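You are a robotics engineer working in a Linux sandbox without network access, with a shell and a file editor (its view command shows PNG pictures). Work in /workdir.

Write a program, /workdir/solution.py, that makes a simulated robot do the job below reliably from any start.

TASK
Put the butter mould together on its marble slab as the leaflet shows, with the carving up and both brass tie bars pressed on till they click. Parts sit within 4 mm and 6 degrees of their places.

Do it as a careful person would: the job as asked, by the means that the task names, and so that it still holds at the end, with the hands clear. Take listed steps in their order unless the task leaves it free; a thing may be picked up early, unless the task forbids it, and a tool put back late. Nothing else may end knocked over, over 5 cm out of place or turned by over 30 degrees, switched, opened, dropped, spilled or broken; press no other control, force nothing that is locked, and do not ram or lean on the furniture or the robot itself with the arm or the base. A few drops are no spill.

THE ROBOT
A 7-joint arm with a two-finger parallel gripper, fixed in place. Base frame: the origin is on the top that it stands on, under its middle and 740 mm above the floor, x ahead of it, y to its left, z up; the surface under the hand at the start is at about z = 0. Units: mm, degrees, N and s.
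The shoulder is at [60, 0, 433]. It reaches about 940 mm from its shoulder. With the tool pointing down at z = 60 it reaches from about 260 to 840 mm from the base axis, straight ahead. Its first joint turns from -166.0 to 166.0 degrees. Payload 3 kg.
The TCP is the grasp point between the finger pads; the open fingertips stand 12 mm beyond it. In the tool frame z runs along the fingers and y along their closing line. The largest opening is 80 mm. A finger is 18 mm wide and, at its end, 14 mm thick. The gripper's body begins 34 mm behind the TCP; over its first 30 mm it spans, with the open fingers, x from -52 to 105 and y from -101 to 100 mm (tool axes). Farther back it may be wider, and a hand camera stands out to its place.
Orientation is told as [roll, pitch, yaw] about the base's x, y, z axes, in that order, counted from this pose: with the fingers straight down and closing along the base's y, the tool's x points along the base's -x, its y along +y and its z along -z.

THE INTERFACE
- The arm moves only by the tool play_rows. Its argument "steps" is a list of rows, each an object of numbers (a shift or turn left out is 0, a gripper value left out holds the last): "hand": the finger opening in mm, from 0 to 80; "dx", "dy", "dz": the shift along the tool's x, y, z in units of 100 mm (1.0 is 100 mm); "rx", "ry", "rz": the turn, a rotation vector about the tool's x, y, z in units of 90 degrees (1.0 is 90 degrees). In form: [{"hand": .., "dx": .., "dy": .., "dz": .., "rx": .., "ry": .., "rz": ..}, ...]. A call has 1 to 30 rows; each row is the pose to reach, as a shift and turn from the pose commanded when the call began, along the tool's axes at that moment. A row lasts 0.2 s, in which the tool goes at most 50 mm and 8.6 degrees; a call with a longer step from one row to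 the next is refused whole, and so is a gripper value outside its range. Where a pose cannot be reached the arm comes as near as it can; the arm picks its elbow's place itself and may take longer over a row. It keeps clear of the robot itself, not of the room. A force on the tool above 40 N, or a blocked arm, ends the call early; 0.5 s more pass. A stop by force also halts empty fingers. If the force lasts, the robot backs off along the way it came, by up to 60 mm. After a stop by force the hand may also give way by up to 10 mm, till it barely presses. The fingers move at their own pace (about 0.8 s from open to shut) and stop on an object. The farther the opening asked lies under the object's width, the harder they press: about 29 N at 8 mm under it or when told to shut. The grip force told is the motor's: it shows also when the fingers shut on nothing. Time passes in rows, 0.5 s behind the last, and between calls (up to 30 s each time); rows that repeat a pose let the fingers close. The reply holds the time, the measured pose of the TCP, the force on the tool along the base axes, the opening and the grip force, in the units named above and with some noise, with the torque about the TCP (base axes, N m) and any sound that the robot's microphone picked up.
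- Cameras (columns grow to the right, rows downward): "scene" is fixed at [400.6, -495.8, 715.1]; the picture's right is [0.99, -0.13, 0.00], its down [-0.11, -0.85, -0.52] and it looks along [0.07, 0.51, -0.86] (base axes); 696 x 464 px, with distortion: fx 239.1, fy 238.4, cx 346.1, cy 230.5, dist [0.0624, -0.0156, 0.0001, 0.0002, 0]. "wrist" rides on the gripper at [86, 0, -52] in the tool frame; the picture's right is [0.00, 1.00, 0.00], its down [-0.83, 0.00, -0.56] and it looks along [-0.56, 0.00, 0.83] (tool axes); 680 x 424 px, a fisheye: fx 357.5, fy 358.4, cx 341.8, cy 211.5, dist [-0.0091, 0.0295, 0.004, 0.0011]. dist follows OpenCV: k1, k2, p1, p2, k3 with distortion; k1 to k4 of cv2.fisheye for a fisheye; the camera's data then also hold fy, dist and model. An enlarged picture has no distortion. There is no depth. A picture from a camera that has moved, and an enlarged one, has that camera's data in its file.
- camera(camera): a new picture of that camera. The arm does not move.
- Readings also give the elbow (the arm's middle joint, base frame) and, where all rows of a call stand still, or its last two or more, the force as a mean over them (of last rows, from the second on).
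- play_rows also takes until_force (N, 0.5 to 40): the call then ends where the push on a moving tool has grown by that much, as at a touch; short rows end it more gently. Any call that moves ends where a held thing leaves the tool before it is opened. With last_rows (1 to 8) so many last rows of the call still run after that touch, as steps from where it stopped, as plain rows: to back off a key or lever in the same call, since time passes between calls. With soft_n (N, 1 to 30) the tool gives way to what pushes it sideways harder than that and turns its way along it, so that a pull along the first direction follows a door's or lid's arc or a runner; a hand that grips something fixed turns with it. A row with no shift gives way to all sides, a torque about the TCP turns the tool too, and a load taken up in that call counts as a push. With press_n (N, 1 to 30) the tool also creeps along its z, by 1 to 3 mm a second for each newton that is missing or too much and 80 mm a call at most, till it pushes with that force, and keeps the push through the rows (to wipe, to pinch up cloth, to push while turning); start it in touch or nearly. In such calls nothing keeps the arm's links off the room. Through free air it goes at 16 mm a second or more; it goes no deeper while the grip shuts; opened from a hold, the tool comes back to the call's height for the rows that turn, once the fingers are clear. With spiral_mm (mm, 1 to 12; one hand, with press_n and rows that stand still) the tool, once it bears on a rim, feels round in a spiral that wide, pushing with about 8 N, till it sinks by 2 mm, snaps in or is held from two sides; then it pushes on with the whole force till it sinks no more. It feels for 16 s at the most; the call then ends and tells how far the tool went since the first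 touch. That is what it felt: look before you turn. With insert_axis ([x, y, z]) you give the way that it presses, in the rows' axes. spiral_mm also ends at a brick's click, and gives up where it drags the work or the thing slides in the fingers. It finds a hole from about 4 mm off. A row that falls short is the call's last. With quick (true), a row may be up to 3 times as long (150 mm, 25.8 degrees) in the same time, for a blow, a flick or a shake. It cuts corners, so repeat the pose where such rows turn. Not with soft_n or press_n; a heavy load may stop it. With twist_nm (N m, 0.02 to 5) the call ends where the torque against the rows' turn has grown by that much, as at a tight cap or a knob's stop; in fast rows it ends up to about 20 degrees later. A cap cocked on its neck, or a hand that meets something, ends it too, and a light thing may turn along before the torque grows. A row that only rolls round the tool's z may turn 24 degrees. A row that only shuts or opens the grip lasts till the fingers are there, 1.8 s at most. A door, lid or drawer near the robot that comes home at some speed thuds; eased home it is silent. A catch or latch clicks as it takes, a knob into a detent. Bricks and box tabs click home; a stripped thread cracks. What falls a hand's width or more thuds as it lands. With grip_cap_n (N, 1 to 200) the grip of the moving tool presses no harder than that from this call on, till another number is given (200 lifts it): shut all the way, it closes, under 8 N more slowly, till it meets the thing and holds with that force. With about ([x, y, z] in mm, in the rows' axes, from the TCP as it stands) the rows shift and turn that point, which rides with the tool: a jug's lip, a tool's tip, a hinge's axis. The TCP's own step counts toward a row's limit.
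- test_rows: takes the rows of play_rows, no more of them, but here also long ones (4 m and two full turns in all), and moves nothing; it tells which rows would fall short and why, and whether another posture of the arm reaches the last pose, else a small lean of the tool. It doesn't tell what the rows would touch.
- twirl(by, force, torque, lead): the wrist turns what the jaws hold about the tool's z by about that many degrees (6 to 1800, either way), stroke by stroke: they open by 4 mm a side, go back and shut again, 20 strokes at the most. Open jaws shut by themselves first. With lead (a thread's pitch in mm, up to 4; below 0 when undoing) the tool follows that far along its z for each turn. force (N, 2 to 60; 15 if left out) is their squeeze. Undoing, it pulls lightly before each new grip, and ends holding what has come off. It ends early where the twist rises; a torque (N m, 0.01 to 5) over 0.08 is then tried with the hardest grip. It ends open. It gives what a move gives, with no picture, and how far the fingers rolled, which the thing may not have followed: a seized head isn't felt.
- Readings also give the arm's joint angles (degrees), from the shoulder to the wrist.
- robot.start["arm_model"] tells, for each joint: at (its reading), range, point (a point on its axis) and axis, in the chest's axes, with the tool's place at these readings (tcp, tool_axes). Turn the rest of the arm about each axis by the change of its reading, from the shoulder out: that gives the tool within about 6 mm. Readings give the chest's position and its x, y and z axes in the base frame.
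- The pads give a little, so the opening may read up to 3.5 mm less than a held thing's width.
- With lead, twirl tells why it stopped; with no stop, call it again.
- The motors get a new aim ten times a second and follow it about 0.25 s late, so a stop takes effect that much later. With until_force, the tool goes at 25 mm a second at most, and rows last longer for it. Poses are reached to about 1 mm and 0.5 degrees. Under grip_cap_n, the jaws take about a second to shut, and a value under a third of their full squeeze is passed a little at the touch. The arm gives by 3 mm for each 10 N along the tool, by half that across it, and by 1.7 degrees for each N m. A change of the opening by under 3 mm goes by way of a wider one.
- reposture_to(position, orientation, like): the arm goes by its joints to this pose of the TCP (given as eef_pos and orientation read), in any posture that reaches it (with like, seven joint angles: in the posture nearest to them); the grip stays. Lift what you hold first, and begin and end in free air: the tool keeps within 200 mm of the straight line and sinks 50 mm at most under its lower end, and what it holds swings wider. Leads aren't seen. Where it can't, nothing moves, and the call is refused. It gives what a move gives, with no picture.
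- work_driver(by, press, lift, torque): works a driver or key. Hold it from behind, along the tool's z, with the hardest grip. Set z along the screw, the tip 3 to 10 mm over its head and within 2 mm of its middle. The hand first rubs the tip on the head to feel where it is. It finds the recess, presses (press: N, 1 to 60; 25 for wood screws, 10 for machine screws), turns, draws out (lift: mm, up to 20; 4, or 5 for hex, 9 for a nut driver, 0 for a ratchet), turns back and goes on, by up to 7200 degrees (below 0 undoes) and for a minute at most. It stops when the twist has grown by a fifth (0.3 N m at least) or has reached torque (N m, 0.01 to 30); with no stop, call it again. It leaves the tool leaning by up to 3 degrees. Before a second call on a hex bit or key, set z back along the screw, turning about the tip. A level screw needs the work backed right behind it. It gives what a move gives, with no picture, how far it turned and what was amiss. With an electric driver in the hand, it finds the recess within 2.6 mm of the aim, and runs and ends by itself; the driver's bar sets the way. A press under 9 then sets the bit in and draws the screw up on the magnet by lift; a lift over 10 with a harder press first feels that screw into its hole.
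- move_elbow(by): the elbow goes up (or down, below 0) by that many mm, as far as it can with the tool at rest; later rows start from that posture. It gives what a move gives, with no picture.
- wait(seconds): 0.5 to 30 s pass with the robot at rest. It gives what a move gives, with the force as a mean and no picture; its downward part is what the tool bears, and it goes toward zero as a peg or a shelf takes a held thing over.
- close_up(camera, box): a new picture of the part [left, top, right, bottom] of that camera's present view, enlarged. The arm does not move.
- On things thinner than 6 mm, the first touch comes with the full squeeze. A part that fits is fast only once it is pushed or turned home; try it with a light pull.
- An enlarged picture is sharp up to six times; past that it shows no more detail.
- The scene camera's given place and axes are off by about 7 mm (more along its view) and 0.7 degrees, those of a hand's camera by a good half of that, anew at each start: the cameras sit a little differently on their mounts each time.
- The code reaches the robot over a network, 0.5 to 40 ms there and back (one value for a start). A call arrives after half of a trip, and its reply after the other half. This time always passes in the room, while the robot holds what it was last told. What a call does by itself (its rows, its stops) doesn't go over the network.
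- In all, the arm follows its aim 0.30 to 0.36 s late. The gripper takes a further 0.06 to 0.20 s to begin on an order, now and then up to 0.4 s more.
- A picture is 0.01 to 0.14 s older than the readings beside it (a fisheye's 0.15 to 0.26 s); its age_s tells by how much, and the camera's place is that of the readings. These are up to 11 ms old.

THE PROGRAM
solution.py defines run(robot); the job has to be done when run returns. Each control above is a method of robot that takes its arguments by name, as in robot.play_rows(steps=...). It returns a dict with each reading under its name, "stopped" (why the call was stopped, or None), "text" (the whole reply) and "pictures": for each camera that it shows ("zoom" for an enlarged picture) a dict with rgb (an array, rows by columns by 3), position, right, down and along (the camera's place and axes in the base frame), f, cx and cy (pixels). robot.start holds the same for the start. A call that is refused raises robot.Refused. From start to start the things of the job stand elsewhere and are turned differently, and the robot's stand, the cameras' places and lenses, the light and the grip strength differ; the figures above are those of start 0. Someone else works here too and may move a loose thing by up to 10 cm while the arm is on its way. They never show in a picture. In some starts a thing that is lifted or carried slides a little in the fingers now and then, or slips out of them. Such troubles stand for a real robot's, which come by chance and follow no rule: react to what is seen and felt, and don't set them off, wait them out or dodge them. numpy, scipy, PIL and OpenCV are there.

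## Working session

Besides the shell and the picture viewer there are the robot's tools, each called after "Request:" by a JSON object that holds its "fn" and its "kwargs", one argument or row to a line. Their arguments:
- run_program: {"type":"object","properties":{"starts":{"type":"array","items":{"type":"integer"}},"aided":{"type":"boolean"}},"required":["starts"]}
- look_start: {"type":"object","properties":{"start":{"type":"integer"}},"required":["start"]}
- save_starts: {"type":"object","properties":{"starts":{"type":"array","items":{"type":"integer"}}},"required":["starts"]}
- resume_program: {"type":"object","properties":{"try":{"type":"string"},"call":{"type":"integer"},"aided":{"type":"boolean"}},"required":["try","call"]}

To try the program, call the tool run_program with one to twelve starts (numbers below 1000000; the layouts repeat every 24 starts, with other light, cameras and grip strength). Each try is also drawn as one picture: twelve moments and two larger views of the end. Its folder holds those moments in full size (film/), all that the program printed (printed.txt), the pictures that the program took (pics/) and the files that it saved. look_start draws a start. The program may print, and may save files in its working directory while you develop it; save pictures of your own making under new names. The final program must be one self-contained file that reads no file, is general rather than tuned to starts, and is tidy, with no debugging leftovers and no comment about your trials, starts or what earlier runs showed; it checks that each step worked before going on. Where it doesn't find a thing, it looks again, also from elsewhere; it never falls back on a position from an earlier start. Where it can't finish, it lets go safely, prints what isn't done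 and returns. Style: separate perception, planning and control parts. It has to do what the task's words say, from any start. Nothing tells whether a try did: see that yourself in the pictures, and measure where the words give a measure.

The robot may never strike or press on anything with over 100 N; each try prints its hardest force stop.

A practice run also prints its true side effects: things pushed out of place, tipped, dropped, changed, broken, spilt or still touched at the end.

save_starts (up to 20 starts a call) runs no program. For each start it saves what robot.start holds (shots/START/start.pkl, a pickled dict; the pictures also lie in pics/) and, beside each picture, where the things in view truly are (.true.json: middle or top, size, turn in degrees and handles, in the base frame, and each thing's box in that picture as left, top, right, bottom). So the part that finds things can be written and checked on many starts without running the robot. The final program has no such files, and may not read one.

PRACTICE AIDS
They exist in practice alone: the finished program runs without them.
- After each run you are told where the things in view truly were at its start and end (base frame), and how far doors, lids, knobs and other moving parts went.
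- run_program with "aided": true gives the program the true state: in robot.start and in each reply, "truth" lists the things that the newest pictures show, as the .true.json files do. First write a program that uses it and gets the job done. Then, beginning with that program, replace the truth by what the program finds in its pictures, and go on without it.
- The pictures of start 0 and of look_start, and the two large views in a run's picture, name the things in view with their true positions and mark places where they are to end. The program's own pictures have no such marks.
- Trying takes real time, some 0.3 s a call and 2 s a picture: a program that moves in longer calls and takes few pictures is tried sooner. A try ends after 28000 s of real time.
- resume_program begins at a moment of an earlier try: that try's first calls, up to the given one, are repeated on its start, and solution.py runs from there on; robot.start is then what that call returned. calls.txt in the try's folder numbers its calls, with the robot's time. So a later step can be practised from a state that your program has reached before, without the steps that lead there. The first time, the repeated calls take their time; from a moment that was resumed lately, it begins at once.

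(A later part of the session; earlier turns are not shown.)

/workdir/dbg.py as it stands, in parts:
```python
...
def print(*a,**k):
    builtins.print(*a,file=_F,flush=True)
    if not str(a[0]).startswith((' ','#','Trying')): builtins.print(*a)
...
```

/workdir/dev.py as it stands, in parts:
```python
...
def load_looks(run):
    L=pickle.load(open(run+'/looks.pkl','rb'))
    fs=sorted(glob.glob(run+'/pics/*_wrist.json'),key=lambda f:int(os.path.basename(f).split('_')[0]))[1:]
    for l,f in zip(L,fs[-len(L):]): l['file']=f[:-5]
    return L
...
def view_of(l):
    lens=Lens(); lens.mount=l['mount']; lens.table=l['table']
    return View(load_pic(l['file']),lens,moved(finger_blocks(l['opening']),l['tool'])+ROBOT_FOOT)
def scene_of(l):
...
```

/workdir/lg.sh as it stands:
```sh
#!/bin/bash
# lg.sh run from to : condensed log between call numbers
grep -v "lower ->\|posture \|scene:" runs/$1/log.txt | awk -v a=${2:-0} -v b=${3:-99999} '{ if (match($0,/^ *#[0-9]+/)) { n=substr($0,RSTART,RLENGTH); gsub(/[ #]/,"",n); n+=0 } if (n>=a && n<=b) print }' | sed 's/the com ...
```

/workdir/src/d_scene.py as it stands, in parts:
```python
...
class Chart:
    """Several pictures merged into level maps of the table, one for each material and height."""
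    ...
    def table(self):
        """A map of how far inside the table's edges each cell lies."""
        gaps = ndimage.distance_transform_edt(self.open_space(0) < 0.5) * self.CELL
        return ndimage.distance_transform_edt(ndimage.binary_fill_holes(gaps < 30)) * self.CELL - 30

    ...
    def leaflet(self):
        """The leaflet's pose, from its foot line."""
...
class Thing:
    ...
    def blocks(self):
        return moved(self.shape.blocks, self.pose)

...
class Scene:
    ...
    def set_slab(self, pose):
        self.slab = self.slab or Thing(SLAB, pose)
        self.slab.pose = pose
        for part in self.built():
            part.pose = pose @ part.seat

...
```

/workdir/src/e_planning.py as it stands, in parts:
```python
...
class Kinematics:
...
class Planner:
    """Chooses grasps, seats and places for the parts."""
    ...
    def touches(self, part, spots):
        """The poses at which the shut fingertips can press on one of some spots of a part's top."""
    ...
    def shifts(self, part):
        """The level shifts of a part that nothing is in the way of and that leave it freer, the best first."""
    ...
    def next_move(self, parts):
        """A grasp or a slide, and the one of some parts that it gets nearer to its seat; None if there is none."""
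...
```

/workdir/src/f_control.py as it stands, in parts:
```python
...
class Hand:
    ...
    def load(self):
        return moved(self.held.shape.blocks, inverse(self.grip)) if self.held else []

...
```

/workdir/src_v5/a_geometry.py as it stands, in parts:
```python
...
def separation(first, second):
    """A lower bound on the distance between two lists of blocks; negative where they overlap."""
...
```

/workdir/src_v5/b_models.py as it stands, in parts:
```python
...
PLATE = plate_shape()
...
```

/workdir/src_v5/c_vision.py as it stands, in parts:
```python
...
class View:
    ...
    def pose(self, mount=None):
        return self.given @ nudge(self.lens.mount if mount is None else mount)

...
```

View /workdir/runs/030_start64/film.png

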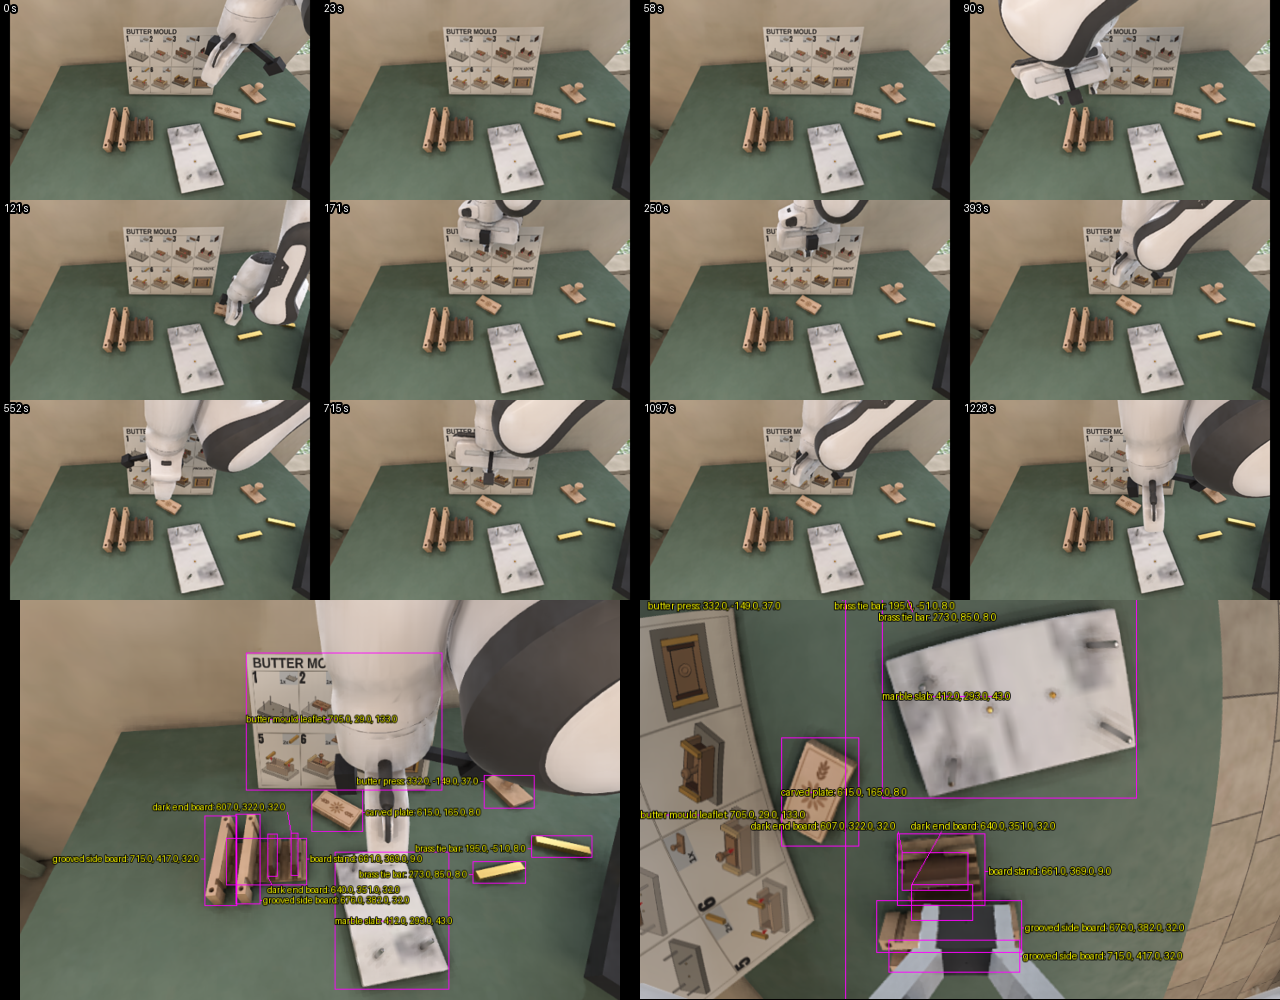

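```bash
cd /workdir && cat dev.py; cat t15.py; cat src/f_control.py
```

```text
import glob,pickle,sys,time,os
for _f in sorted(glob.glob('/workdir/src/*.py')): exec(compile(open(_f).read(),_f,'exec'))
from PIL import Image
np.set_printoptions(precision=2,suppress=True,linewidth=170)
SH={'marble slab':SLAB,'carved plate':PLATE,'grooved side board':SIDE,'dark end board':END,'brass tie bar':BAR,'butter press':PRESS}
def true_pose(t):
    return flat_pose(*t['centre'][:2],t['foot_top_z'][0],t['yaw']+(90 if t['name'] in('dark end board','brass tie bar') else 0))
def draw(view,shape,pose,img=None,blocks=(),tol=0.5):
    img=view.rgb.astype(np.uint8).copy() if img is None else img
    p=EdgeProbe(view,shape,pose,3,blocks)
    if p.count:
        f,w=p.match(np.zeros(p.count),tol)
        for q,ww in zip(p.pixels,w): cv2.circle(img,tuple((q*16).round().astype(int)),20,(int(255*(1-ww)),0 if ww<.5 else 255,255 if ww>=.5 else 0),-1,cv2.LINE_AA,4)
    return img
def montage(ims,path,cols,size=None):
    ims=[Image.fromarray(i) for i in ims]
    if size:
        for i in ims: i.thumbnail((size,size))
    w=max(i.size[0] for i in ims); h=max(i.size[1] for i in ims)
    W=Image.new('RGB',(w*cols,h*((len(ims)+cols-1)//cols)))
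    for k,i in enumerate(ims): W.paste(i,((k%cols)*w,(k//cols)*h))
    W.save(path)
def ortho(view,pose,xr,yr,z,ppm=10,grid=5):
    xs=np.arange(xr[0],xr[1],1/ppm); ys=np.arange(yr[1],yr[0],-1/ppm)
    X,Y=np.meshgrid(xs,ys); P=transform(pose,np.dstack([X,Y,np.full_like(X,z)]))
    im=view.colours(view.project(P)).clip(0,255).astype(np.uint8)
    if grid:
        for x in range(int(np.ceil(xr[0]/grid))*grid,int(xr[1]),grid):
            u=int(round((x-xr[0])*ppm)); im[::4,u]=(255,0,0); cv2.putText(im,str(x),(u+1,10),0,0.35,(255,255,0))
        for y in range(int(np.ceil(yr[0]/grid))*grid+grid,int(yr[1]),grid):
            u=int(round((yr[1]-y)*ppm)); im[min(u,len(im)-1),::4]=(255,0,0); cv2.putText(im,str(y),(1,u-1),0,0.35,(255,255,0))
    return im

def layout(n):
    """all true things of layout n"""
    import json
    th={}
    fs=glob.glob('/workdir/shots/%d/pics/*.true.json'%n)+glob.glob('/workdir/shots/%d/pics/*.true.json'%(n+24))
    for f in fs:
        for t in json.load(open(f))['things']: th[(t['name'],round(t['centre'][0]/8),round(t['centre'][1]/8))]=t
    return list(th.values())
def cmp_scene(sc,truth):
    out=[]
    for th in sc.things():
        nm={'side board':'grooved side board','end board':'dark end board','tie bar':'brass tie bar','leaflet':'butter mould leaflet'}.get(th.shape.name,th.shape.name)
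        Ts=[true_pose(t)@shift(y=-97*('leaflet' in nm)) for t in truth if t['name']==nm]
        if not Ts: out.append(th.shape.name+' ?'); continue
        T=min(Ts,key=lambda T:np.linalg.norm(T[:3,3]-th.pose[:3,3])); d=inverse(T)@th.pose
        a=wrap(yaw_of(d),360 if th.shape in(SIDE,LEAFLET) else 180); e=np.linalg.norm(d[:3,3])
        bad=e>(5 if th.shape not in(LEAFLET,STAND) else 12) or abs(a)>3
        out.append(('!!' if bad else '')+'%s %.0f/%.0f'%(th.shape.name.split()[-2 if 'board'==th.shape.name.split()[-1] else -1],e,a))
    miss=[s.name for s in Scene.KIT if sc.missing(s)]
    return ', '.join(out)+('  MISSING '+str(miss) if miss else '')

import json
NAMES={s.name:s for s in (SLAB,PLATE,SIDE,END,BAR,PRESS,STAND,LEAFLET)}
def load_looks(run):
    L=pickle.load(open(run+'/looks.pkl','rb'))
    fs=sorted(glob.glob(run+'/pics/*_wrist.json'),key=lambda f:int(os.path.basename(f).split('_')[0]))[1:]
    for l,f in zip(L,fs[-len(L):]): l['file']=f[:-5]
    return L
def load_pic(f):
    p=json.load(open(f+'.json')); p['rgb']=np.array(Image.open(f+'.png').convert('RGB')); return p
def view_of(l):
    lens=Lens(); lens.mount=l['mount']; lens.table=l['table']
    return View(load_pic(l['file']),lens,moved(finger_blocks(l['opening']),l['tool'])+ROBOT_FOOT)
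def scene_of(l):
    sc=Scene(); held=None
    for name,pose,seat,h in l['things']:
        sh=NAMES[name] if name in NAMES else [s for s in globals().values() if isinstance(s,Shape) and s.name==name][0]
        t=Thing(sh,pose.copy(),seat)
        if sh is SLAB: sc.slab=t
        elif sh is LEAFLET: sc.leaflet=t
        elif sh is STAND: sc.stand=t
        else: sc.parts.append(t)
        if h: held=t
    return sc,held
from dev_fall import *
cs=list(cases([sys.argv[1]]))
for run,i,f,ls,tr in cs: print(i,f['n'],f['shape'],f['place'].round(),[ (n,p[:2,3].round(),round(yaw_of(p))) for n,p,_,_ in f['things'] if 'stand' in n],f['found'] is not None,tr and tr['centre'])
print([t for t in cs[-1][3][-1]['truth'] if 'stand' in t['name']])
if len(sys.argv)>2:
    run,i,f,ls,tr=[c for c in cs if c[1]==int(sys.argv[2])][0]
    sc,sh,views=setup(f,ls); ims=[]
    for v in views:
        q=v.project(np.array(tr['centre'],float)).astype(int); R=100; x,y=np.clip(q-R,0,(680-2*R,424-2*R))
        ims.append(cv2.resize(draw(v,STAND,sc.stand.pose)[y:y+2*R,x:x+2*R],(420,420),interpolation=cv2.INTER_CUBIC))
    montage(ims,'v/a.png',3)
    hunt=Hunt(sh,f['place'],sc.screened(views),sc.things())
    for pose in hunt.best(4):
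        fit=refine_pose(sh,pose,views,(3,3,3,5,5,5),sc.obstacles(),sh.middle()); print((fit.pose@sh.middle())[:3,3],fit.pose[2,:3],fit.support,fit.doubt,fit.count,hunt.scores((fit.pose@sh.middle())[None]))


# ======================================================================================
# Control
# ======================================================================================


class Trouble(Exception):
    """A step did not work."""


class Slip(Trouble):
    """The held part has left the fingers."""


class Arm:
    """The robot's own controls, in terms of poses."""

    ROW_TURN = 7.0
    ROWS = 30

    def __init__(self, robot):
        self.robot = robot
        self.clicks = 0         # how many catches were heard to take, less those heard to come loose
        self.read(robot.start)

    def read(self, reply):
        self.pose = shift(*reply["eef_pos"])
        self.pose[:3, :3] = Rotation.from_euler("xyz", reply["orientation"], degrees=True).as_matrix()
        self.pose = self.pose @ TOOL_DOWN
        self.joints = np.array(reply["joint angles"], float)
        self.opening = reply["opening"]
        self.stopped = reply.get("stopped")
        sounds = " ".join(line for line in reply["text"].splitlines() if line.startswith("heard"))
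        self.clicks += sounds.count("snap") + sounds.count("click") - sounds.count("pop")

    def ask(self, control, **arguments):
        try:
            return control(**arguments)
        except self.robot.Refused as refusal:
            raise Trouble(f"the robot refused: {refusal}") from None

    def rest(self):
        self.read(self.ask(self.robot.wait, seconds=0.5))

    def picture(self):
        """A picture of the hand's camera, taken once the arm has come to rest."""
        self.rest()
        return self.ask(self.robot.camera, camera="wrist")["pictures"]["wrist"]

    def enlarged(self, box):
        return self.ask(self.robot.close_up, camera="wrist", box=box)["pictures"]["zoom"]

    def play(self, steps, hand=None, **options):
        """Runs rows, given as poses in the tool's present frame."""
        rows = []
        for step in steps:
            values = np.r_[step[:3, 3] / 100, rotation_vector(step) / 90]
            rows.append(dict(zip(("dx", "dy", "dz", "rx", "ry", "rz"), values.tolist())))
            if hand is not None:
                rows[-1]["hand"] = float(hand)
        self.read(self.ask(self.robot.play_rows, steps=rows, **options))

    def grip(self, opening):
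        self.play([np.eye(4)] * 4, min(opening, WIDEST))

    def glide(self, target, stride=15.0, **options):
        """Goes straight to the target, `stride` mm a row; tells whether it got there without being stopped."""
        while True:
            step = inverse(self.pose) @ target
            distance, angle = gap(self.pose, target)
            count = int(np.ceil(max(distance / stride, angle / min(self.ROW_TURN, stride), 1)))
            self.play([blend(np.eye(4), step, (row + 1) / count) for row in range(min(count, self.ROWS))], **options)
            left = gap(self.pose, target)[0]
            if self.stopped or (left < 6 and count <= self.ROWS) or left > distance - stride:
                return not self.stopped and left < 6

    def follow(self, poses):
        """Goes through poses that are one row apart; tells whether it got to the end."""
        for leg in np.array_split(poses, -(-len(poses) // 24)) if poses else ():
            self.play([inverse(self.pose) @ pose for pose in leg])
            if self.stopped or not is_near(self.pose, leg[-1], 6, 1.4):
                return False
        return True

    def settle(self, target, tolerance, **options):
        """Takes out the error that joint friction leaves after a move; tells whether nothing stopped it."""
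        for _ in range(6):
            if is_near(self.pose, target, tolerance, 0.7 * tolerance):
                break
            if not self.glide(blend(self.pose, target, 0.7), 4, **options):
                return False
        return True

    def swing(self, pose, joints):
        """Goes by the joints, if the robot finds a way."""
        orientation = Rotation.from_matrix((pose @ TOOL_DOWN)[:3, :3]).as_euler("xyz", degrees=True)
        with suppress(self.robot.Refused):
            self.read(self.robot.reposture_to(position=pose[:3, 3].tolist(), orientation=orientation.tolist(),
                                              like=joints.tolist()))

    def vertical(self):
        """The way down, in the tool's frame."""
        return (-self.pose[2, :3]).tolist()


class Hand:
    """Moves about, looks, and takes and puts parts; it knows what it holds."""

    def __init__(self, robot, scene, planner):
        self.arm = Arm(robot)
        self.scene = scene
        self.planner = planner
        self.lens = Lens()
        self.held = None        # the part between the fingers
        self.grip = None        # the tool's pose in that part's frame
        self.held_up = None     # the place where it met something, till it has looked there

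    def load(self):
        return moved(self.held.shape.blocks, inverse(self.grip)) if self.held else []

    def clearance(self):
        return self.planner.clearance(self.arm.opening, self.held, load=self.load())

    def check_hold(self):
        """Keeps the held part's pose up to date, and notices when it is gone."""
        if self.held:
            self.held.pose = self.arm.pose @ inverse(self.grip)
            if self.arm.opening < 0.6 * width_at(self.held.shape, self.grip):
                part, self.held = self.held, None
                self.scene.forget(part)
                self.arm.grip(0)
                raise Slip(f"the {part.shape.name} slipped out of the fingers")

    # ---- moving

    def check_way(self, arrived):
        if not arrived:
            self.arm.rest()
        self.check_hold()
        if not arrived:
            self.held_up = self.arm.pose[:3, 3]
            raise Trouble("the hand was held up on its way")

    def move(self, target, stride=15.0, **options):
        self.check_way(self.arm.glide(target, stride, **options))

    def settle(self, target, tolerance):
        self.check_way(self.arm.settle(target, tolerance, until_force=8))

    def rise(self, height):
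        self.move(shift(z=height) @ self.arm.pose, 8)

    def back_off(self):
        """Draws the open hand back from a part; if the arm cannot go that way, upward."""
        start = self.arm.pose
        ways = (start @ shift(z=-HOVER), shift(z=HOVER) @ start @ shift(z=-HOVER / 2), shift(z=1.5 * HOVER) @ start)
        self.check_way(any(self.arm.glide(target, 8) for target in ways))

    def set_opening(self, opening):
        """Sets the empty fingers; if something is in their way, they first get clear of it."""
        self.arm.grip(opening)
        if self.arm.opening > opening + 3:
            self.arm.grip(self.arm.opening + RELEASE)
            self.back_off()
            self.arm.grip(opening)

    def travel(self, goal):
        """Goes to a pose by a way that keeps clear of the known things."""
        clearance = self.clearance()
        way_in = clearance.way_out(goal)
        if way_in is None:
            raise Trouble("there is no way to the next pose")
        if is_near(self.arm.pose, goal, 60, 25) and clearance.can_glide([self.arm.pose, goal]):
            way_in = [goal, goal]
        else:
            self.cruise(way_in[-1], clearance)
        for corner in way_in[-2::-1]:
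            if not is_near(self.arm.pose, corner, 2, 1):
                self.move(corner, 10, **({"until_force": 12} if clearance.lowest(corner) < CRUISE - 5 else {}))

    def cruise(self, pose, clearance):
        """Gets out into the open and goes to a roomy pose."""
        for attempt in range(4):
            way_out = clearance.way_out(self.arm.pose) or [self.arm.pose, shift(z=40) @ self.arm.pose]
            for corner in way_out[1:] + (clearance.sidestep(way_out[-1]) if attempt else []):
                if not is_near(self.arm.pose, corner, 2, 1):
                    self.arm.glide(corner, 15)
                    self.check_hold()
            route = clearance.route(self.arm.pose, pose)
            arrived = route is not None and self.arm.follow(route)
            self.check_way(not (route and self.arm.stopped))
            self.straighten(clearance)
            if arrived:
                return
        raise Trouble("the arm finds no way")

    def straighten(self, clearance):
        """Takes out, in small steps and with the tool at rest, the twist that the arm gathers as it follows rows."""
        pose, joints = self.arm.pose, clearance.posture(self.arm.pose)
        count = 0 if joints is None else int(np.abs(joints - self.arm.joints).max() / 30 + 0.5)
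        for like in np.linspace(self.arm.joints, joints, count + 1)[1:] if count else ():
            self.arm.swing(pose, like)
            self.check_hold()

    # ---- looking

    def look(self):
        picture = self.arm.picture()
        self.check_hold()
        view = View(picture, self.lens, moved(finger_blocks(self.arm.opening), self.arm.pose) + ROBOT_FOOT)
        self.scene.check_parts(view, self.held)
        return view

    def look_closely(self, view, points):
        """An enlargement of the part of the present view that shows the points."""
        pixels = view.project(points)
        low = np.maximum(pixels.min(axis=0) - 12, 0)
        high = np.minimum(pixels.max(axis=0) + 12, (view.width, view.height))
        return View(self.arm.enlarged([int(value) for value in (*low, *high)]), self.lens, view.covers)

    def look_from(self, pose):
        self.travel(pose)
        return self.look().behind(moved(self.load(), self.arm.pose))

    def look_at(self, target, distance, swerve=0.0, pitch=10.0):
        """A view of a point from about this distance, or None; the heading is counted from the way outward."""
        bearing = self.planner.kinematics.bearing(target)
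        pose = self.clearance().viewpoint(target, distance, bearing + swerve, pitch)
        return None if pose is None else self.look_from(pose)

    def look_at_held(self):
        """Measures how the held part sits between the fingers; gives the view."""
        view = self.look()
        if self.scene.locate_held(self.held, self.arm.pose, [view]):
            self.grip = inverse(self.held.pose) @ self.arm.pose
        else:
            self.arm.grip(0)
            self.check_hold()
        return view

    # ---- handling parts

    def take(self, grasp):
        """From its hover pose, grasps a part and lifts it."""
        part, pick = grasp.part, grasp.pick()
        self.move(pick @ shift(z=-0.6 * HOVER), 5, until_force=8)
        self.settle(pick @ shift(z=-0.6 * HOVER), 1.2)
        if self.arm.glide(pick, 3, until_force=6):
            self.arm.settle(pick, 0.8, until_force=8)
        self.check_way(is_near(self.arm.pose, pick, 3.5, 3))
        self.arm.grip(0)
        if self.arm.stopped:
            self.arm.glide(shift(z=2) @ self.arm.pose, 2)
            self.arm.grip(0)
        if self.arm.stopped or abs(self.arm.opening - grasp.width()) > 4:
            self.arm.grip(max(grasp.opening(), self.arm.opening + RELEASE))
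            self.scene.forget(part)
            self.back_off()
            raise Trouble(f"the fingers missed the {part.shape.name}")
        error = inverse(pick) @ self.arm.pose
        self.held, self.grip = part, grasp.grip @ shift(error[0, 3], 0, error[2, 3])
        self.move(shift(z=25) @ self.arm.pose, 4)
        self.move(shift(z=HOVER) @ pick, 10)

    def let_go(self):
        part, self.held = self.held, None
        self.arm.grip(width_at(part.shape, self.grip) + RELEASE)

    def lower(self, target, depth, stride, force):
        """Goes straight down till the hand is `depth` under the target, or meets something; tells the height left."""
        start = (self.arm.pose - target)[2, 3]
        for height in np.linspace(start, -depth, int(np.ceil(abs(start + depth) / (12 * stride))) + 1)[1:]:
            aim = blend(shift(z=target[2, 3] - self.arm.pose[2, 3]) @ self.arm.pose, target, 0.6)
            self.arm.glide(shift(z=height) @ aim, stride, until_force=force)
            self.check_hold()
            if self.arm.stopped:
                break
        return (self.arm.pose - target)[2, 3]

    def feel_in(self):
        """Feels for the opening under the held part; tells whether it did so without straying."""
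        start = self.arm.pose
        self.arm.play([np.eye(4)] * 3, press_n=5, spiral_mm=3.5, insert_axis=self.arm.vertical())
        self.check_hold()
        return np.linalg.norm((self.arm.pose - start)[:2, 3]) < 6

    def enter(self, target, entry):
        """Lowers the held part into a seat that begins `entry` above the target; tells whether it went in."""
        slack = min(5, entry - 4)
        if self.lower(shift(z=entry) @ target, 4, 0.9, 4) > -3 and self.arm.stopped and not self.feel_in():
            return False
        return self.lower(target, 4, 1.5, 8) < slack or (self.feel_in() and self.lower(target, 4, 1.5, 8) < slack + 1)

    def put_down(self, place):
        """From above it, sets the held part down at a place on the table."""
        part, target = self.held, place @ self.grip
        self.lower(shift(z=10) @ target, 0, 5, 5)
        if not self.arm.stopped:
            self.settle(shift(z=10) @ target, 0.6)
            self.lower(target, 10, 1.0, 3)
        height = (self.arm.pose - target)[2, 3]
        self.let_go()
        part.pose = settled(part.shape, place)
        if part.misses or abs(height) > 4 or lowest(part.blocks()) > 0.5 or np.abs(part.pose[2, :3]).max() < 0.999:
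            self.scene.forget(part)
        self.back_off()

    def put_down_here(self):
        """Sets the held part on whatever is under it."""
        self.put_down(shift(z=-lowest(self.held.blocks())) @ self.held.pose)

    def slide(self, slide):
        """From its hover pose, moves a part along the table with the shut fingertips."""
        part, touch = slide.part, slide.part.pose @ slide.touch
        self.move(shift(z=15) @ touch, 4, until_force=6)
        if slide.on_top:
            self.lower(touch, 8, 1.0, 4)
            stride = 2.5 * self.arm.pose[:3, :3].T @ unit(slide.step)
            for _ in range(round(np.linalg.norm(slide.step) / 15)):
                rows = [shift(*count * stride) for count in (0, 0, 1, 2, 3, 4, 5, 6)]
                self.arm.play(rows, press_n=8, insert_axis=self.arm.vertical())
        else:
            self.move(touch, 2, until_force=4)
            self.arm.glide(shift(*slide.step) @ touch, 3, until_force=8)
            self.arm.glide(shift(*-4 * unit(slide.step)) @ self.arm.pose, 2)
        part.pose = shift(*(self.arm.pose - touch)[:2, 3]) @ part.pose
        self.scene.forget(part)
        self.rise(40)

    def press_on(self, touch, force):
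        """Presses with the shut fingertips where the pose `touch` has them; tells how far above it they stopped."""
        self.set_opening(0)
        self.travel(shift(z=40) @ touch)
        self.lower(shift(z=12) @ touch, 0, 3, 5)
        height = self.lower(touch, 12, 1.2, force)
        self.rise(40 - height)
        return height
```

```bash
cd /workdir && export OMP_NUM_THREADS=1 OPENBLAS_NUM_THREADS=1 && cat dev_right.py | head -60; grep -n "LEAFLET" src/*.py; cat > t18.py <<'E'
from dev import *
L=load_looks('runs/030_start64')
F=pickle.load(open('runs/030_start64/falls.pkl','rb'))
start=pickle.load(open('shots/0/start.pkl','rb'))
l=[l for l in L if l['n']>=112][0]
sc,_=scene_of(l)
views=[view_of(x) for x in L[:10]]
sc.chart=Chart(views); sc.table=sc.chart.table()
p=Thing(PLATE,F[3]['found']); 
sc.parts=[q for q in sc.parts if q.shape is not PLATE]+[p]
print(p.pose, sc.slab.pose[:3,3], sc.leaflet.pose[:3,3], separation(p.blocks(),sc.leaflet.blocks()), separation(p.blocks(),sc.slab.blocks()))
pl=Planner(Kinematics(start),sc)
for name in ('believed','true'):
    if name=='true': sc.set_slab([t[1] for t in L[15]['things'] if 'slab' in t[0]][0]); print(sc.slab.pose[:3,3])
    t=time.time(); r=pl.next_move([p]); print(name, r and (type(r[0]).__name__, getattr(r[0],'step',None)), time.time()-t)
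    print(len(pl.shifts(p)), len(list(itertools.islice(pl.touches(p,[(0,0),(30,0),(-30,0),(55,0),(-55,0)]),8))))
E
python3 t18.py
```

```text
"""planning-only check of the ways to right fallen parts at random places"""
from dev import *
src=open('dev_plan.py').read(); exec(src[src.index('def true_scene'):src.index('def plan_layout')])
seed=int(sys.argv[1]); rng=np.random.default_rng(seed); kinds=sys.argv[3:]
CASES={'side':(SIDE,turn(x=90)),'end':(END,turn(x=90)),'bar90':(BAR,turn(x=90)),'bar180':(BAR,turn(x=180)),'plate180':(PLATE,turn(x=180)),'plate90':(PLATE,turn(x=90)),'press':(PRESS,turn(x=103)),'pressend':(PRESS,turn(y=126))}
for trial in range(int(sys.argv[2])):
  for kind in kinds:
    n=int(rng.integers(24)); K=Kinematics(pickle.load(open('shots/%d/start.pkl'%n,'rb'))); sc=true_scene(n); P=Planner(K,sc)
    shape,head=CASES[kind]
    if not sc.loose(shape) or sc.slab is None: continue
    part=sc.loose(shape)[0]; p0=part.middle()
    for k in range(200):
        c=p0+(sc.slab.pose[:3,3]-p0)*rng.random()**2+rng.normal(0,40,3)
        part.pose=flat_pose(c[0],c[1],0,rng.uniform(0,360))@shape.resting(head)
        if separation(part.blocks(),sc.obstacles(part)+ROBOT_FOOT)>1: break
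    note='%s L%d r%.0f room %.0f: '%(kind,n,np.linalg.norm((part.middle()-K.shoulder)[:2]),separation(part.blocks(),sc.obstacles(part))); t=time.process_time()
    for step in range(7):
        if part.attitude()==UPRIGHT and P.grasp_to_advance(part): note+='OK'; break
        m,_=P.next_move([part]) or (None,None); away=None
        if m is None: note+='!!STUCK'; break
        if m.part is not part: away=part.middle(); note+='blocker '
        if isinstance(m,Slide): note+='%s%d '%('pull' if m.on_top else 'push',np.linalg.norm(m.step)); part.pose=shift(*m.step)@part.pose
        else:
            pl=P.parking(m.part,m.grip,away)
            if pl is None: note+='!!NOPLACE'; break
            note+='[%d>%d a%d] '%(lean_of(m.pick()),lean_of(pl@m.grip),attitude(m.part.shape,pl)); m.part.pose=settled(m.part.shape,pl)
    else: note+='!!LOOP'
    print(note,'%.0fs'%(time.process_time()-t),flush=True)
src/b_models.py:170:LEAFLET = Shape("leaflet", (420, 190, 265), "paper",
src/d_scene.py:282:            self.leaflet = Thing(LEAFLET, pose)
[[  1.    -0.04   0.   615.08]
 [  0.04   1.    -0.   163.22]
 [ -0.     0.     1.     0.  ]
 [  0.     0.     0.     1.  ]] [485.83 279.43  -0.  ] [652. 109.   0.] 9.957948847404872 4.68880647937103
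believed None 38.74710941314697
0 8
[412.8  291.16  -0.  ]
true ('Grasp', None) 0.1102597713470459
15 8
```

```bash
cd /workdir && grep -n "passed its limit" runs/030_*/log.txt | cut -c1-260; echo; grep -c "mould -> False" runs/02[789]_*/log.txt | grep -v ":0"; echo; grep -h "END calls" runs/030_*/log.txt
```

```text
runs/030_start49/log.txt:20:   #118 play_rows pos [291.6, -4.4, 30.5] op 0.1: stopped in row 5: the force on the tool passed its limit at 40 N (the readings are from after the stop); the commanded pose is now the measured one
runs/030_start49/log.txt:167:   #460 play_rows pos [222.5, 338.0, 48.6] op 15.9: stopped in row 6: the force on the tool passed its limit at 40 N (the readings are from after the stop); the commanded pose is now the measured one
runs/030_start67/log.txt:26:   #126 play_rows pos [237.6, 10.8, 14.8] op 0.1: stopped in row 6: the force on the tool passed its limit at 40 N (the readings are from after the stop); the commanded pose is now the measured one
runs/030_start67/log.txt:27:   #135 play_rows pos [311.7, -100.9, 15.6] op 0.1: stopped in row 8: the force on the tool passed its limit at 40 N (the readings are from after the stop); the commanded pose is now the measured one
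runs/030_start70/log.txt:217:   #567 play_rows pos [323.1, 251.7, 28.1] op 8.4: stopped in row 7: the force on the tool passed its limit at 40 N (the readings are from after the stop); the commanded pose is now the measured one

runs/028_start51/log.txt:4
runs/028_start65/log.txt:2
runs/029_start49/log.txt:4
runs/029_start70/log.txt:2

END calls 752 t 1414.6 cpu 306
END calls 508 t 929.3 cpu 113
END calls 489 t 853.1 cpu 97
END calls 687 t 1304.0 cpu 230
END calls 396 t 1227.7 cpu 919
END calls 609 t 1059.9 cpu 122
END calls 534 t 1107.3 cpu 338
END calls 713 t 1274.3 cpu 208
```

```bash
cd /workdir && W=230 ./lg.sh 030_start49 90 160; echo ------; W=230 ./lg.sh 030_start67 90 175; echo -----; W=230 ./lg.sh 030_start70 540 590; echo ----;  W=230 ./lg.sh 030_start49 430 480
```

```text
#102 t200 slide(Slide(carved plate at [215.4 37.1] by [ 82.9 -35.1]))
 carved plate -> True [-0. -0.9 0. -0. -0. -0. ] sup 0.88 n292 d0.1
 orient ['0.195', '0.000'] up [ 0. 0. 100.]
 #118 play_rows pos [291.6, -4.4, 30.5] op 0.1: stopped in row 5: the force on the tool passed its limit at 40 N (the readings are from after the stop); 
#120 t268 search(carved plate, [285.4 7.6 20. ])
 stand moved [ 5.1 -1.7 -0.4]
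 fallen carved plate -> [286. 5. 8.] att 2 up [ 0. -0. -100.] true ([286.0, 6.0, 8.0], 0, [0.0, 16.0])
 fallen carved plate -> [285.8 5. 8. ] att 2 up [ 0. -0. -100.] true ([286.0, 6.0, 8.0], 0, [0.0, 16.0])
 orient ['0.000', '0.319'] up [ 0. 0. 100.]
#139 t307 take(G(carved plate at [285.8 5. ] grip [-15. 0. 16.6] [ 0. -10. 0.] roll 0))
 carved plate -> True [ 0.8 -0.5 0. -0. -0. -0.1] sup 0.95 n204 d0.1
 orient ['0.317', '0.000'] up [ 0. -0. 100.]
 FORCED MOVE of slab by 73, 8 deg at built 0
#154 t348 line_up(P([ 0. 0. 24.] 0))
 carved plate -> True [-0.5 -0.7 0.4 -0.2 -0.1 -0. ] sup 0.84 n198 d0.3
 mould -> False [0. 0. 0.] z-0.0 nofit 0.07/1.2 0.06/1.5
#159 t357 find_mould()
 mould -> False [0. 0. 0.] z-0.0 nofit 0.08/0.3 0.09/0.3
Trying again: the slab was not seen at its place
------
#93 t178 take(G(butter press at [ 318.6 -140.8] grip [ 0. 0. 62.] [ 0. 0. -45.] roll 0))
 butter press -> True [ 0.1 -0.3 -0. 0. 0. -0.1] sup 0.65 n272 d0.2
#103 t227 put_aside()
 butter press -> True [ 1.5 -0.2 -0.3 -0.2 -0.1 -0. ] sup 0.78 n242 d0.3
#109 t233 put_down(P([ 300.9 -287.5 0. ] 90))
#116 t248 slide(Slide(carved plate at [203.9 -7.1] by [ 82.7 -125.2]))
 carved plate -> True [ 0.8 -0.5 0. 0. -0. 0.1] sup 0.77 n336 d0.1
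 orient ['0.202', '0.000'] up [ 0. 0. 100.]
 #126 play_rows pos [237.6, 10.8, 14.8] op 0.1: stopped in row 6: the force on the tool passed its limit at 40 N (the readings are from after the stop); 
 #135 play_rows pos [311.7, -100.9, 15.6] op 0.1: stopped in row 8: the force on the tool passed its limit at 40 N (the readings are from after the stop); 
#136 t324 search(carved plate, [ 281.3 -122.2 20. ])
 stand moved [-8.9 -1.5 0.3]
 fallen carved plate -> [153.3 -87.5 8. ] att 0 up [ -0. 0. 100.] true ([154.0, -89.0, 8.0], 0, [0.0, 16.0])
 fallen carved plate -> [153.8 -87.8 8. ] att 2 up [ -0. 0. -100.] true ([154.0, -89.0, 8.0], 0, [0.0, 16.0])
 orient ['0.000', '0.206'] up [ -0. -0. 100.]
#155 t362 slide(Slide(carved plate at [153.8 -87.8] by [126.1 -81.2]))
 carved plate -> True [ 0.5 0.5 0. -0. 0. -0.2] sup 0.91 n229 d0.2
 orient ['0.205', '0.000'] up [ -0. -0. 100.]
#175 t437 search(carved plate, [ 278.3 -167.1 20. ])
 stand moved [10.7 1.5 0.1]
 fallen carved plate -> [ 237.2 -138.9 8. ] att 2 up [ 0. 0. -100.] true ([238.0, -140.0, 8.0], 0, [0.0, 16.0])
 fallen carved plate -> [ 237.5 -138.8 8. ] att 0 up [ -0. 0. 100.] true ([238.0, -140.0, 8.0], 0, [0.0, 16.0])
 orient ['0.342', '0.000'] up [ -0. 0. 100.]
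-----
#542 t896 find_mould()
 mould -> False [0. 0. 0.] z0.5 nofit 0.05/0.5 0.07/0.4
#551 t913 slide(Slide(tie bar at [379.4 204.5] by [-67.3 59.8]))
 tie bar -> True [-0.1 0. -0.2 0. -0. 0. ] sup 0.84 n169 d0.2
 #567 play_rows pos [323.1, 251.7, 28.1] op 8.4: stopped in row 7: the force on the tool passed its limit at 40 N (the readings are from after the stop); 
#568 t977 search(tie bar, [323.1 251.7 20. ])
 fallen tie bar -> [329.6 252.1 8. ] att 2 up [ 0. 100. -0.] true ([330.0, 251.0, 8.0], 90, [0.0, 16.0])
 fallen tie bar -> [329.5 252.1 8. ] att 2 up [ 0. -100. -0.] true ([330.0, 251.0, 8.0], 90, [0.0, 16.0])
 orient ['0.161', '0.000', '-0.045', '-0.052'] up [ 0. -100. -0.]
----
 #430 REFUSED reposture_to it found no way there; nothing moved
 #431 REFUSED reposture_to it found no way there; nothing moved
 #432 REFUSED reposture_to it found no way there; nothing moved
 #433 play_rows pos [375.2, 273.0, 195.4] op 15.9: (row 1: joint 6, 7 at its end (1 is at the shoulder); short by 8.0 mm and 1.0 degrees)
 #434 play_rows pos [376.1, 273.7, 194.7] op 15.9: (row 1: joint 6, 7 at its end (1 is at the shoulder); short by 12.0 mm and 6.0 degrees)
 #435 REFUSED reposture_to it found no way there; nothing moved
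 #436 REFUSED reposture_to it found no way there; nothing moved
 #437 REFUSED reposture_to it found no way there; nothing moved
 #438 REFUSED reposture_to it found no way there; nothing moved
Trying again: the arm finds no way
#438 t814 put_aside()
 #439 play_rows pos [320.0, 305.1, 166.9] op 15.9: (row 4: joint 6, 7 at its end (1 is at the shoulder); short by 22.0 mm and 6.0 degrees)
 #440 REFUSED reposture_to it found no way there; nothing moved
 #441 REFUSED reposture_to it found no way there; nothing moved
 #442 REFUSED reposture_to it found no way there; nothing moved
 #443 play_rows pos [322.8, 307.6, 170.2] op 15.9: (row 1: joint 6, 7 at its end (1 is at the shoulder); short by 8.0 mm and 1.0 degrees)
 #444 play_rows pos [313.3, 310.8, 164.1] op 15.9: (row 1: joint 6, 7 at its end (1 is at the shoulder); short by 12.0 mm and 3.0 degrees)
 #445 REFUSED reposture_to it found no way there; nothing moved
 #446 REFUSED reposture_to it found no way there; nothing moved
 #447 REFUSED reposture_to it found no way there; nothing moved
 #448 play_rows pos [315.7, 312.8, 167.7] op 15.9: (row 1: joint 6, 7 at its end (1 is at the shoulder); short by 8.0 mm and 1.0 degrees)
 #449 play_rows pos [310.8, 313.9, 164.4] op 15.9: (row 1: joint 6, 7 at its end (1 is at the shoulder); short by 20.0 mm and 5.0 degrees)
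 tie bar -> True [ 0.5 -0.2 -0.1 -0.4 -0.2 1.7] sup 0.80 n49 d0.6
#458 t834 put_down(P([224.5 337.1 0. ] 0))
 #460 play_rows pos [222.5, 338.0, 48.6] op 15.9: stopped in row 6: the force on the tool passed its limit at 40 N (the readings are from after the stop); 
#462 t843 search(tie bar, [224.5 337.1 20. ])
 fallen tie bar -> [228.1 361.8 8. ] att 2 up [ 0. 100. 0.] true ([227.0, 362.0, 8.0], 90, [0.0, 16.0])
 fallen tie bar -> [227. 361.3 8. ] att 2 up [ -0. -0. -100.] true ([227.0, 362.0, 8.0], 90, [0.0, 16.0])
 orient ['-0.058', '-0.045', '0.000', '-0.048'] up [ -0. 0. 100.]
```

```bash
cd /workdir && for r in 028_start51 028_start65 029_start49 029_start70; do echo == $r; grep -B3 -A3 "mould -> False" runs/$r/log.txt | grep -v "lower ->\|posture" | cut -c1-170 | head -40; done
```

```text
== 028_start51
     orient ['0.341', '0.000'] up [ -0.   0. 100.]
#79 t127 line_up(P([ 0.  0. 24.] 0))
     carved plate -> True [-0.   0.7  0.2  0.1  0.1 -0.2] sup 0.77 n241 d0.4
     mould -> False [0. 0. 0.] z0.0 nofit 0.04/1.2 0.14/1.1
#84 t134 find_mould()
     FORCED DROP carved plate at [388.7 259.8 254.6] room 146 tilt [ 6.8 12.1  0. ]
   #88 play_rows pos [388.7, 259.8, 254.5] op 67.7: heard: thud
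--
     fallen carved plate -> [382.4 259.6  32. ] att 2 up [  -0.   -0. -100.] true ([382.0, 261.0, 35.0], 3, [24.0, 45.0])
     fallen carved plate -> [382.6 259.7  32. ] att 2 up [   0.    0. -100.] true ([382.0, 261.0, 35.0], 3, [24.0, 45.0])
     orient ['0.000', '0.293'] up [  0.  -0. 100.]
     mould -> False [0. 0. 0.] z0.0 nofit 0.07/0.4 0.23/0.2
#107 t177 take(G(carved plate at [382.6 259.7] grip [ 0.   0.  16.6] [ 0. 10.  0.] roll 0))
     carved plate -> True [ 0.   0.4  0.  -0.  -0.   0.5] sup 0.62 n241 d0.2
     orient ['0.277', '0.000'] up [  0.  -0. 100.]
#119 t210 line_up(P([ 0.  0. 24.] 180))
     carved plate -> True [-0.1 -0.8  3.2 -0.  -2.8  0. ] sup 0.78 n270 d0.5
     mould -> False [0. 0. 0.] z0.0 nofit 0.05/1.1 0.14/1.0
#122 t214 find_mould()
     mould -> False [0. 0. 0.] z0.0 nofit 0.06/1.0 0.23/0.7
#132 t226 survey()
== 028_start65
     orient ['0.331', '0.000'] up [  0.  -0. 100.]
#73 t122 line_up(P([ 0.  0. 24.] 0))
     carved plate -> True [-0.  -0.7  0.5 -0.1  0.2 -0.2] sup 0.80 n342 d0.4
     mould -> False [0. 0. 0.] z-0.0 nofit 0.98/1.6 0.98/1.0
#78 t128 find_mould()
     mould -> False [0. 0. 0.] z-0.0 nofit 0.00/inf 0.00/inf
#88 t143 survey()
== 029_start49
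     orient ['0.219', '0.000'] up [  0.  -0. 100.]
#196 t446 line_up(P([ 0.  0. 24.] 0))
     carved plate -> True [-0.6 -0.4  0.5 -0.   0.3  0.3] sup 0.80 n347 d0.4
     mould -> False [0. 0. 0.] z-2.2 nofit 0.99/5.0 0.99/5.0
#202 t455 find_mould()
     mould -> False [0. 0. 0.] z-2.2 nofit 0.00/inf 0.00/inf
#212 t469 survey()
Trying again: the slab was not found again
#251 t526 line_up(P([ 0.  0. 24.] 180))
     carved plate -> True [ 1.9  0.7  0.5  0.2 -0.2 -0.1] sup 0.79 n353 d0.3
     mould -> False [0. 0. 0.] z-2.2 nofit 0.99/5.0 0.98/5.0
#256 t536 find_mould()
     mould -> False [0. 0. 0.] z-2.2 nofit 0.00/inf 0.00/inf
#269 t558 survey()
Trying again: the slab was not found again
== 029_start70
     orient ['0.325', '0.000'] up [ -0.   0. 100.]
#77 t147 line_up(P([ 0.  0. 24.] 0))
     carved plate -> True [0.5 0.9 0.8 0.3 0.1 0.3] sup 0.79 n345 d0.4
     mould -> False [0. 0. 0.] z-0.0 nofit 0.99/5.0 0.99/5.0
#81 t153 find_mould()
     mould -> False [0. 0. 0.] z-0.0 nofit 0.00/inf 0.00/inf
#90 t167 survey()
```

```bash
cd /workdir && W=330 ./lg.sh 030_start49 0 102; grep -h "scene:" runs/030_start49/log.txt runs/030_start67/log.txt | cut -c1-420; echo ------; W=230 ./lg.sh 030_start67 0 93; sed -n 116,137p runs/030_start67/calls.txt | cut -c1-200
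```

```text
#0 t0 explore()
#1 t1 survey()
#40 t59 calibrate()
 carved plate -> True [ 0. -0. 0. 0. -0. -0.] sup 0.74 n650 d0.2
 butter press -> True [ 1.7 0.1 0. 0. -0. -0.7] sup 0.65 n796 d0.2
#64 t95 take(G(butter press at [320. 35.8] grip [ 0. 0. 62.] [ 3.9 9.5 -44.9] roll 0))
 butter press -> True [ 1.1 -0.7 -0. -0. 0. -0. ] sup 0.70 n243 d0.2
Trying again: the fingers missed the butter press
#78 t152 search(butter press, [320.9 36.8 20. ])
 stand moved [-5.4 1.5 0.3]
 fallen butter press -> [343.9 110.1 5.9] att 0 up [ 0. -0. 100.] true ([344.0, 111.0, 37.0], 0, [0.0, 74.0])
 fallen butter press -> [343.8 109.9 5.9] att 0 up [ 0. 0. 100.] true ([344.0, 111.0, 37.0], 0, [0.0, 74.0])
#102 t200 slide(Slide(carved plate at [215.4 37.1] by [ 82.9 -35.1]))
 carved plate -> True [-0. -0.9 0. -0. -0. -0. ] sup 0.88 n292 d0.1
 orient ['0.195', '0.000'] up [ 0. 0. 100.]
     scene: marble slab [249. 251.  -0.] 35, leaflet [445. 289.   0.] -99, board stand [265. 490.   0.] -87, side board [466. 644.   0.] 64, side board [224. 684.   0.] 0, end board [267. 417.   6.] 3, end board [266. 461.   6.] 2, tie bar [367. -88.   0.] 125, tie bar [489. -28.   0.] 28, carved plate [215.  37.   0.] 112, butter press [320.  36.   0.] 80 mount [-0.3 -1.6 -2.6 -0.1  0.4 -0.2]
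     scene: marble slab [419.  54.  -0.] 52, leaflet [ 517. -128.    0.] -132, board stand [589. 320.  -0.] -159, side board [287. 187.   0.] -121, side board [607. 326.   6.] 111, end board [522. 293.   6.] 112, end board [562. 309.   6.] 112, tie bar [ 152. -362.    0.] 160, tie bar [  47. -204.    0.] 38, carved plate [204.  -7.   0.] 56, butter press [ 317. -143.   -0.] 71 mount [-1.4  0.5 -3.4 -0.5 -0.1 -0.2]
------
#0 t0 explore()
#1 t1 survey()
#41 t59 calibrate()
 carved plate -> True [ 0. -0. 0. 0. -0. 0.] sup 0.78 n459 d0.2
 butter press -> True [-0.1 0.3 0. -0. -0. 0.1] sup 0.72 n745 d0.2
#67 t102 take(G(butter press at [ 317. -143.4] grip [ 0. 0. 62.] [ 0. 0. -45.] roll 0))
 butter press -> True [ 0.3 -0.9 -0. 0. 0. 0.1] sup 0.64 n271 d0.2
 #77 play_rows pos [318.5, -143.4, 86.8] op 0.3: stopped in row 7: the held thing left the tool; 
Trying again: the butter press slipped out of the fingers
#79 t157 search(butter press, [ 318.6 -143.6 20. ])
 fallen butter press -> [ 318.6 -140.8 5.9] att 0 up [ -0. -0. 100.] true ([319.0, -142.0, 37.0], 0, [0.0, 74.0])
#93 t178 take(G(butter press at [ 318.6 -140.8] grip [ 0. 0. 62.] [ 0. 0. -45.] roll 0))
 butter press -> True [ 0.1 -0.3 -0. 0. 0. -0.1] sup 0.65 n272 d0.2
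116 248.2 s play_rows
117 280.1 s play_rows
118 283.6 s play_rows
119 284.9 s reposture_to
120 289.2 s play_rows
121 290.2 s wait
122 290.2 s camera
123 292.4 s play_rows
124 297.0 s play_rows
125 300.1 s play_rows
126 301.6 s play_rows
127 303.9 s play_rows
128 306.2 s play_rows
129 308.4 s play_rows
130 310.7 s play_rows
131 312.9 s play_rows
132 315.2 s play_rows
133 317.4 s play_rows
134 319.7 s play_rows
135 322.0 s play_rows
136 323.7 s play_rows
137 325.2 s play_rows
```

```bash
cd /workdir && W=250 ./lg.sh 030_start49 395 462 | grep -v REFUSED; grep -n "posture" runs/030_start49/log.txt | tail -20 | cut -c1-160
```

```text
#404 t792 line_up(P([-75. 0. 76.] 90))
 tie bar -> True [ 1.1 0.1 0. 0.2 -0.2 -0.6] sup 0.81 n49 d0.6
 mould -> False [0. 0. 0.] z0.2 nofit 0.11/0.6 0.16/0.5
#415 t803 find_mould()
 #416 play_rows pos [367.4, 267.0, 185.6] op 15.9: (row 12: joint 6, 7 at its end (1 is at the shoulder); short by 4.0 mm and 1.0 degrees)
 #421 play_rows pos [369.7, 268.9, 189.2] op 15.9: (row 1: joint 6, 7 at its end (1 is at the shoulder); short by 9.0 mm and 1.0 degrees)
 #422 play_rows pos [370.3, 269.5, 188.3] op 15.9: (row 1: joint 6, 7 at its end (1 is at the shoulder); short by 11.0 mm and 6.0 degrees)
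 #427 play_rows pos [373.1, 270.7, 192.1] op 15.9: (row 1: joint 6, 7 at its end (1 is at the shoulder); short by 8.0 mm and 1.0 degrees)
 #428 play_rows pos [372.4, 271.5, 191.3] op 15.9: (row 1: joint 6, 7 at its end (1 is at the shoulder); short by 12.0 mm and 6.0 degrees)
 #433 play_rows pos [375.2, 273.0, 195.4] op 15.9: (row 1: joint 6, 7 at its end (1 is at the shoulder); short by 8.0 mm and 1.0 degrees)
 #434 play_rows pos [376.1, 273.7, 194.7] op 15.9: (row 1: joint 6, 7 at its end (1 is at the shoulder); short by 12.0 mm and 6.0 degrees)
Trying again: the arm finds no way
#438 t814 put_aside()
 #439 play_rows pos [320.0, 305.1, 166.9] op 15.9: (row 4: joint 6, 7 at its end (1 is at the shoulder); short by 22.0 mm and 6.0 degrees)
 #443 play_rows pos [322.8, 307.6, 170.2] op 15.9: (row 1: joint 6, 7 at its end (1 is at the shoulder); short by 8.0 mm and 1.0 degrees)
 #444 play_rows pos [313.3, 310.8, 164.1] op 15.9: (row 1: joint 6, 7 at its end (1 is at the shoulder); short by 12.0 mm and 3.0 degrees)
 #448 play_rows pos [315.7, 312.8, 167.7] op 15.9: (row 1: joint 6, 7 at its end (1 is at the shoulder); short by 8.0 mm and 1.0 degrees)
 #449 play_rows pos [310.8, 313.9, 164.4] op 15.9: (row 1: joint 6, 7 at its end (1 is at the shoulder); short by 20.0 mm and 5.0 degrees)
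 tie bar -> True [ 0.5 -0.2 -0.1 -0.4 -0.2 1.7] sup 0.80 n49 d0.6
#458 t834 put_down(P([224.5 337.1 0. ] 0))
 #460 play_rows pos [222.5, 338.0, 48.6] op 15.9: stopped in row 6: the force on the tool passed its limit at 40 N (the readings are from after the stop); 
#462 t843 search(tie bar, [224.5 337.1 20. ])
 fallen tie bar -> [228.1 361.8 8. ] att 2 up [ 0. 100. 0.] true ([227.0, 362.0, 8.0], 90, [0.0, 16.0])
 fallen tie bar -> [227. 361.3 8. ] att 2 up [ -0. -0. -100.] true ([227.0, 362.0, 8.0], 90, [0.0, 16.0])
 orient ['-0.058', '-0.045', '0.000', '-0.048'] up [ -0. 0. 100.]
133:   #420 REFUSED reposture_to it found no way there; nothing moved
136:   #423 REFUSED reposture_to it found no way there; nothing moved
137:   #424 REFUSED reposture_to it found no way there; nothing moved
138:   #425 REFUSED reposture_to it found no way there; nothing moved
139:   #426 REFUSED reposture_to it found no way there; nothing moved
142:   #429 REFUSED reposture_to it found no way there; nothing moved
143:   #430 REFUSED reposture_to it found no way there; nothing moved
144:   #431 REFUSED reposture_to it found no way there; nothing moved
145:   #432 REFUSED reposture_to it found no way there; nothing moved
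148:   #435 REFUSED reposture_to it found no way there; nothing moved
149:   #436 REFUSED reposture_to it found no way there; nothing moved
150:   #437 REFUSED reposture_to it found no way there; nothing moved
151:   #438 REFUSED reposture_to it found no way there; nothing moved
155:   #440 REFUSED reposture_to it found no way there; nothing moved
156:   #441 REFUSED reposture_to it found no way there; nothing moved
157:   #442 REFUSED reposture_to it found no way there; nothing moved
160:   #445 REFUSED reposture_to it found no way there; nothing moved
161:   #446 REFUSED reposture_to it found no way there; nothing moved
162:   #447 REFUSED reposture_to it found no way there; nothing moved
192:     posture [ 44.  14.  38. 167.  30.  -9. -59.] [ 53.  13.  18. 169. -13.  -9. -26.]
```

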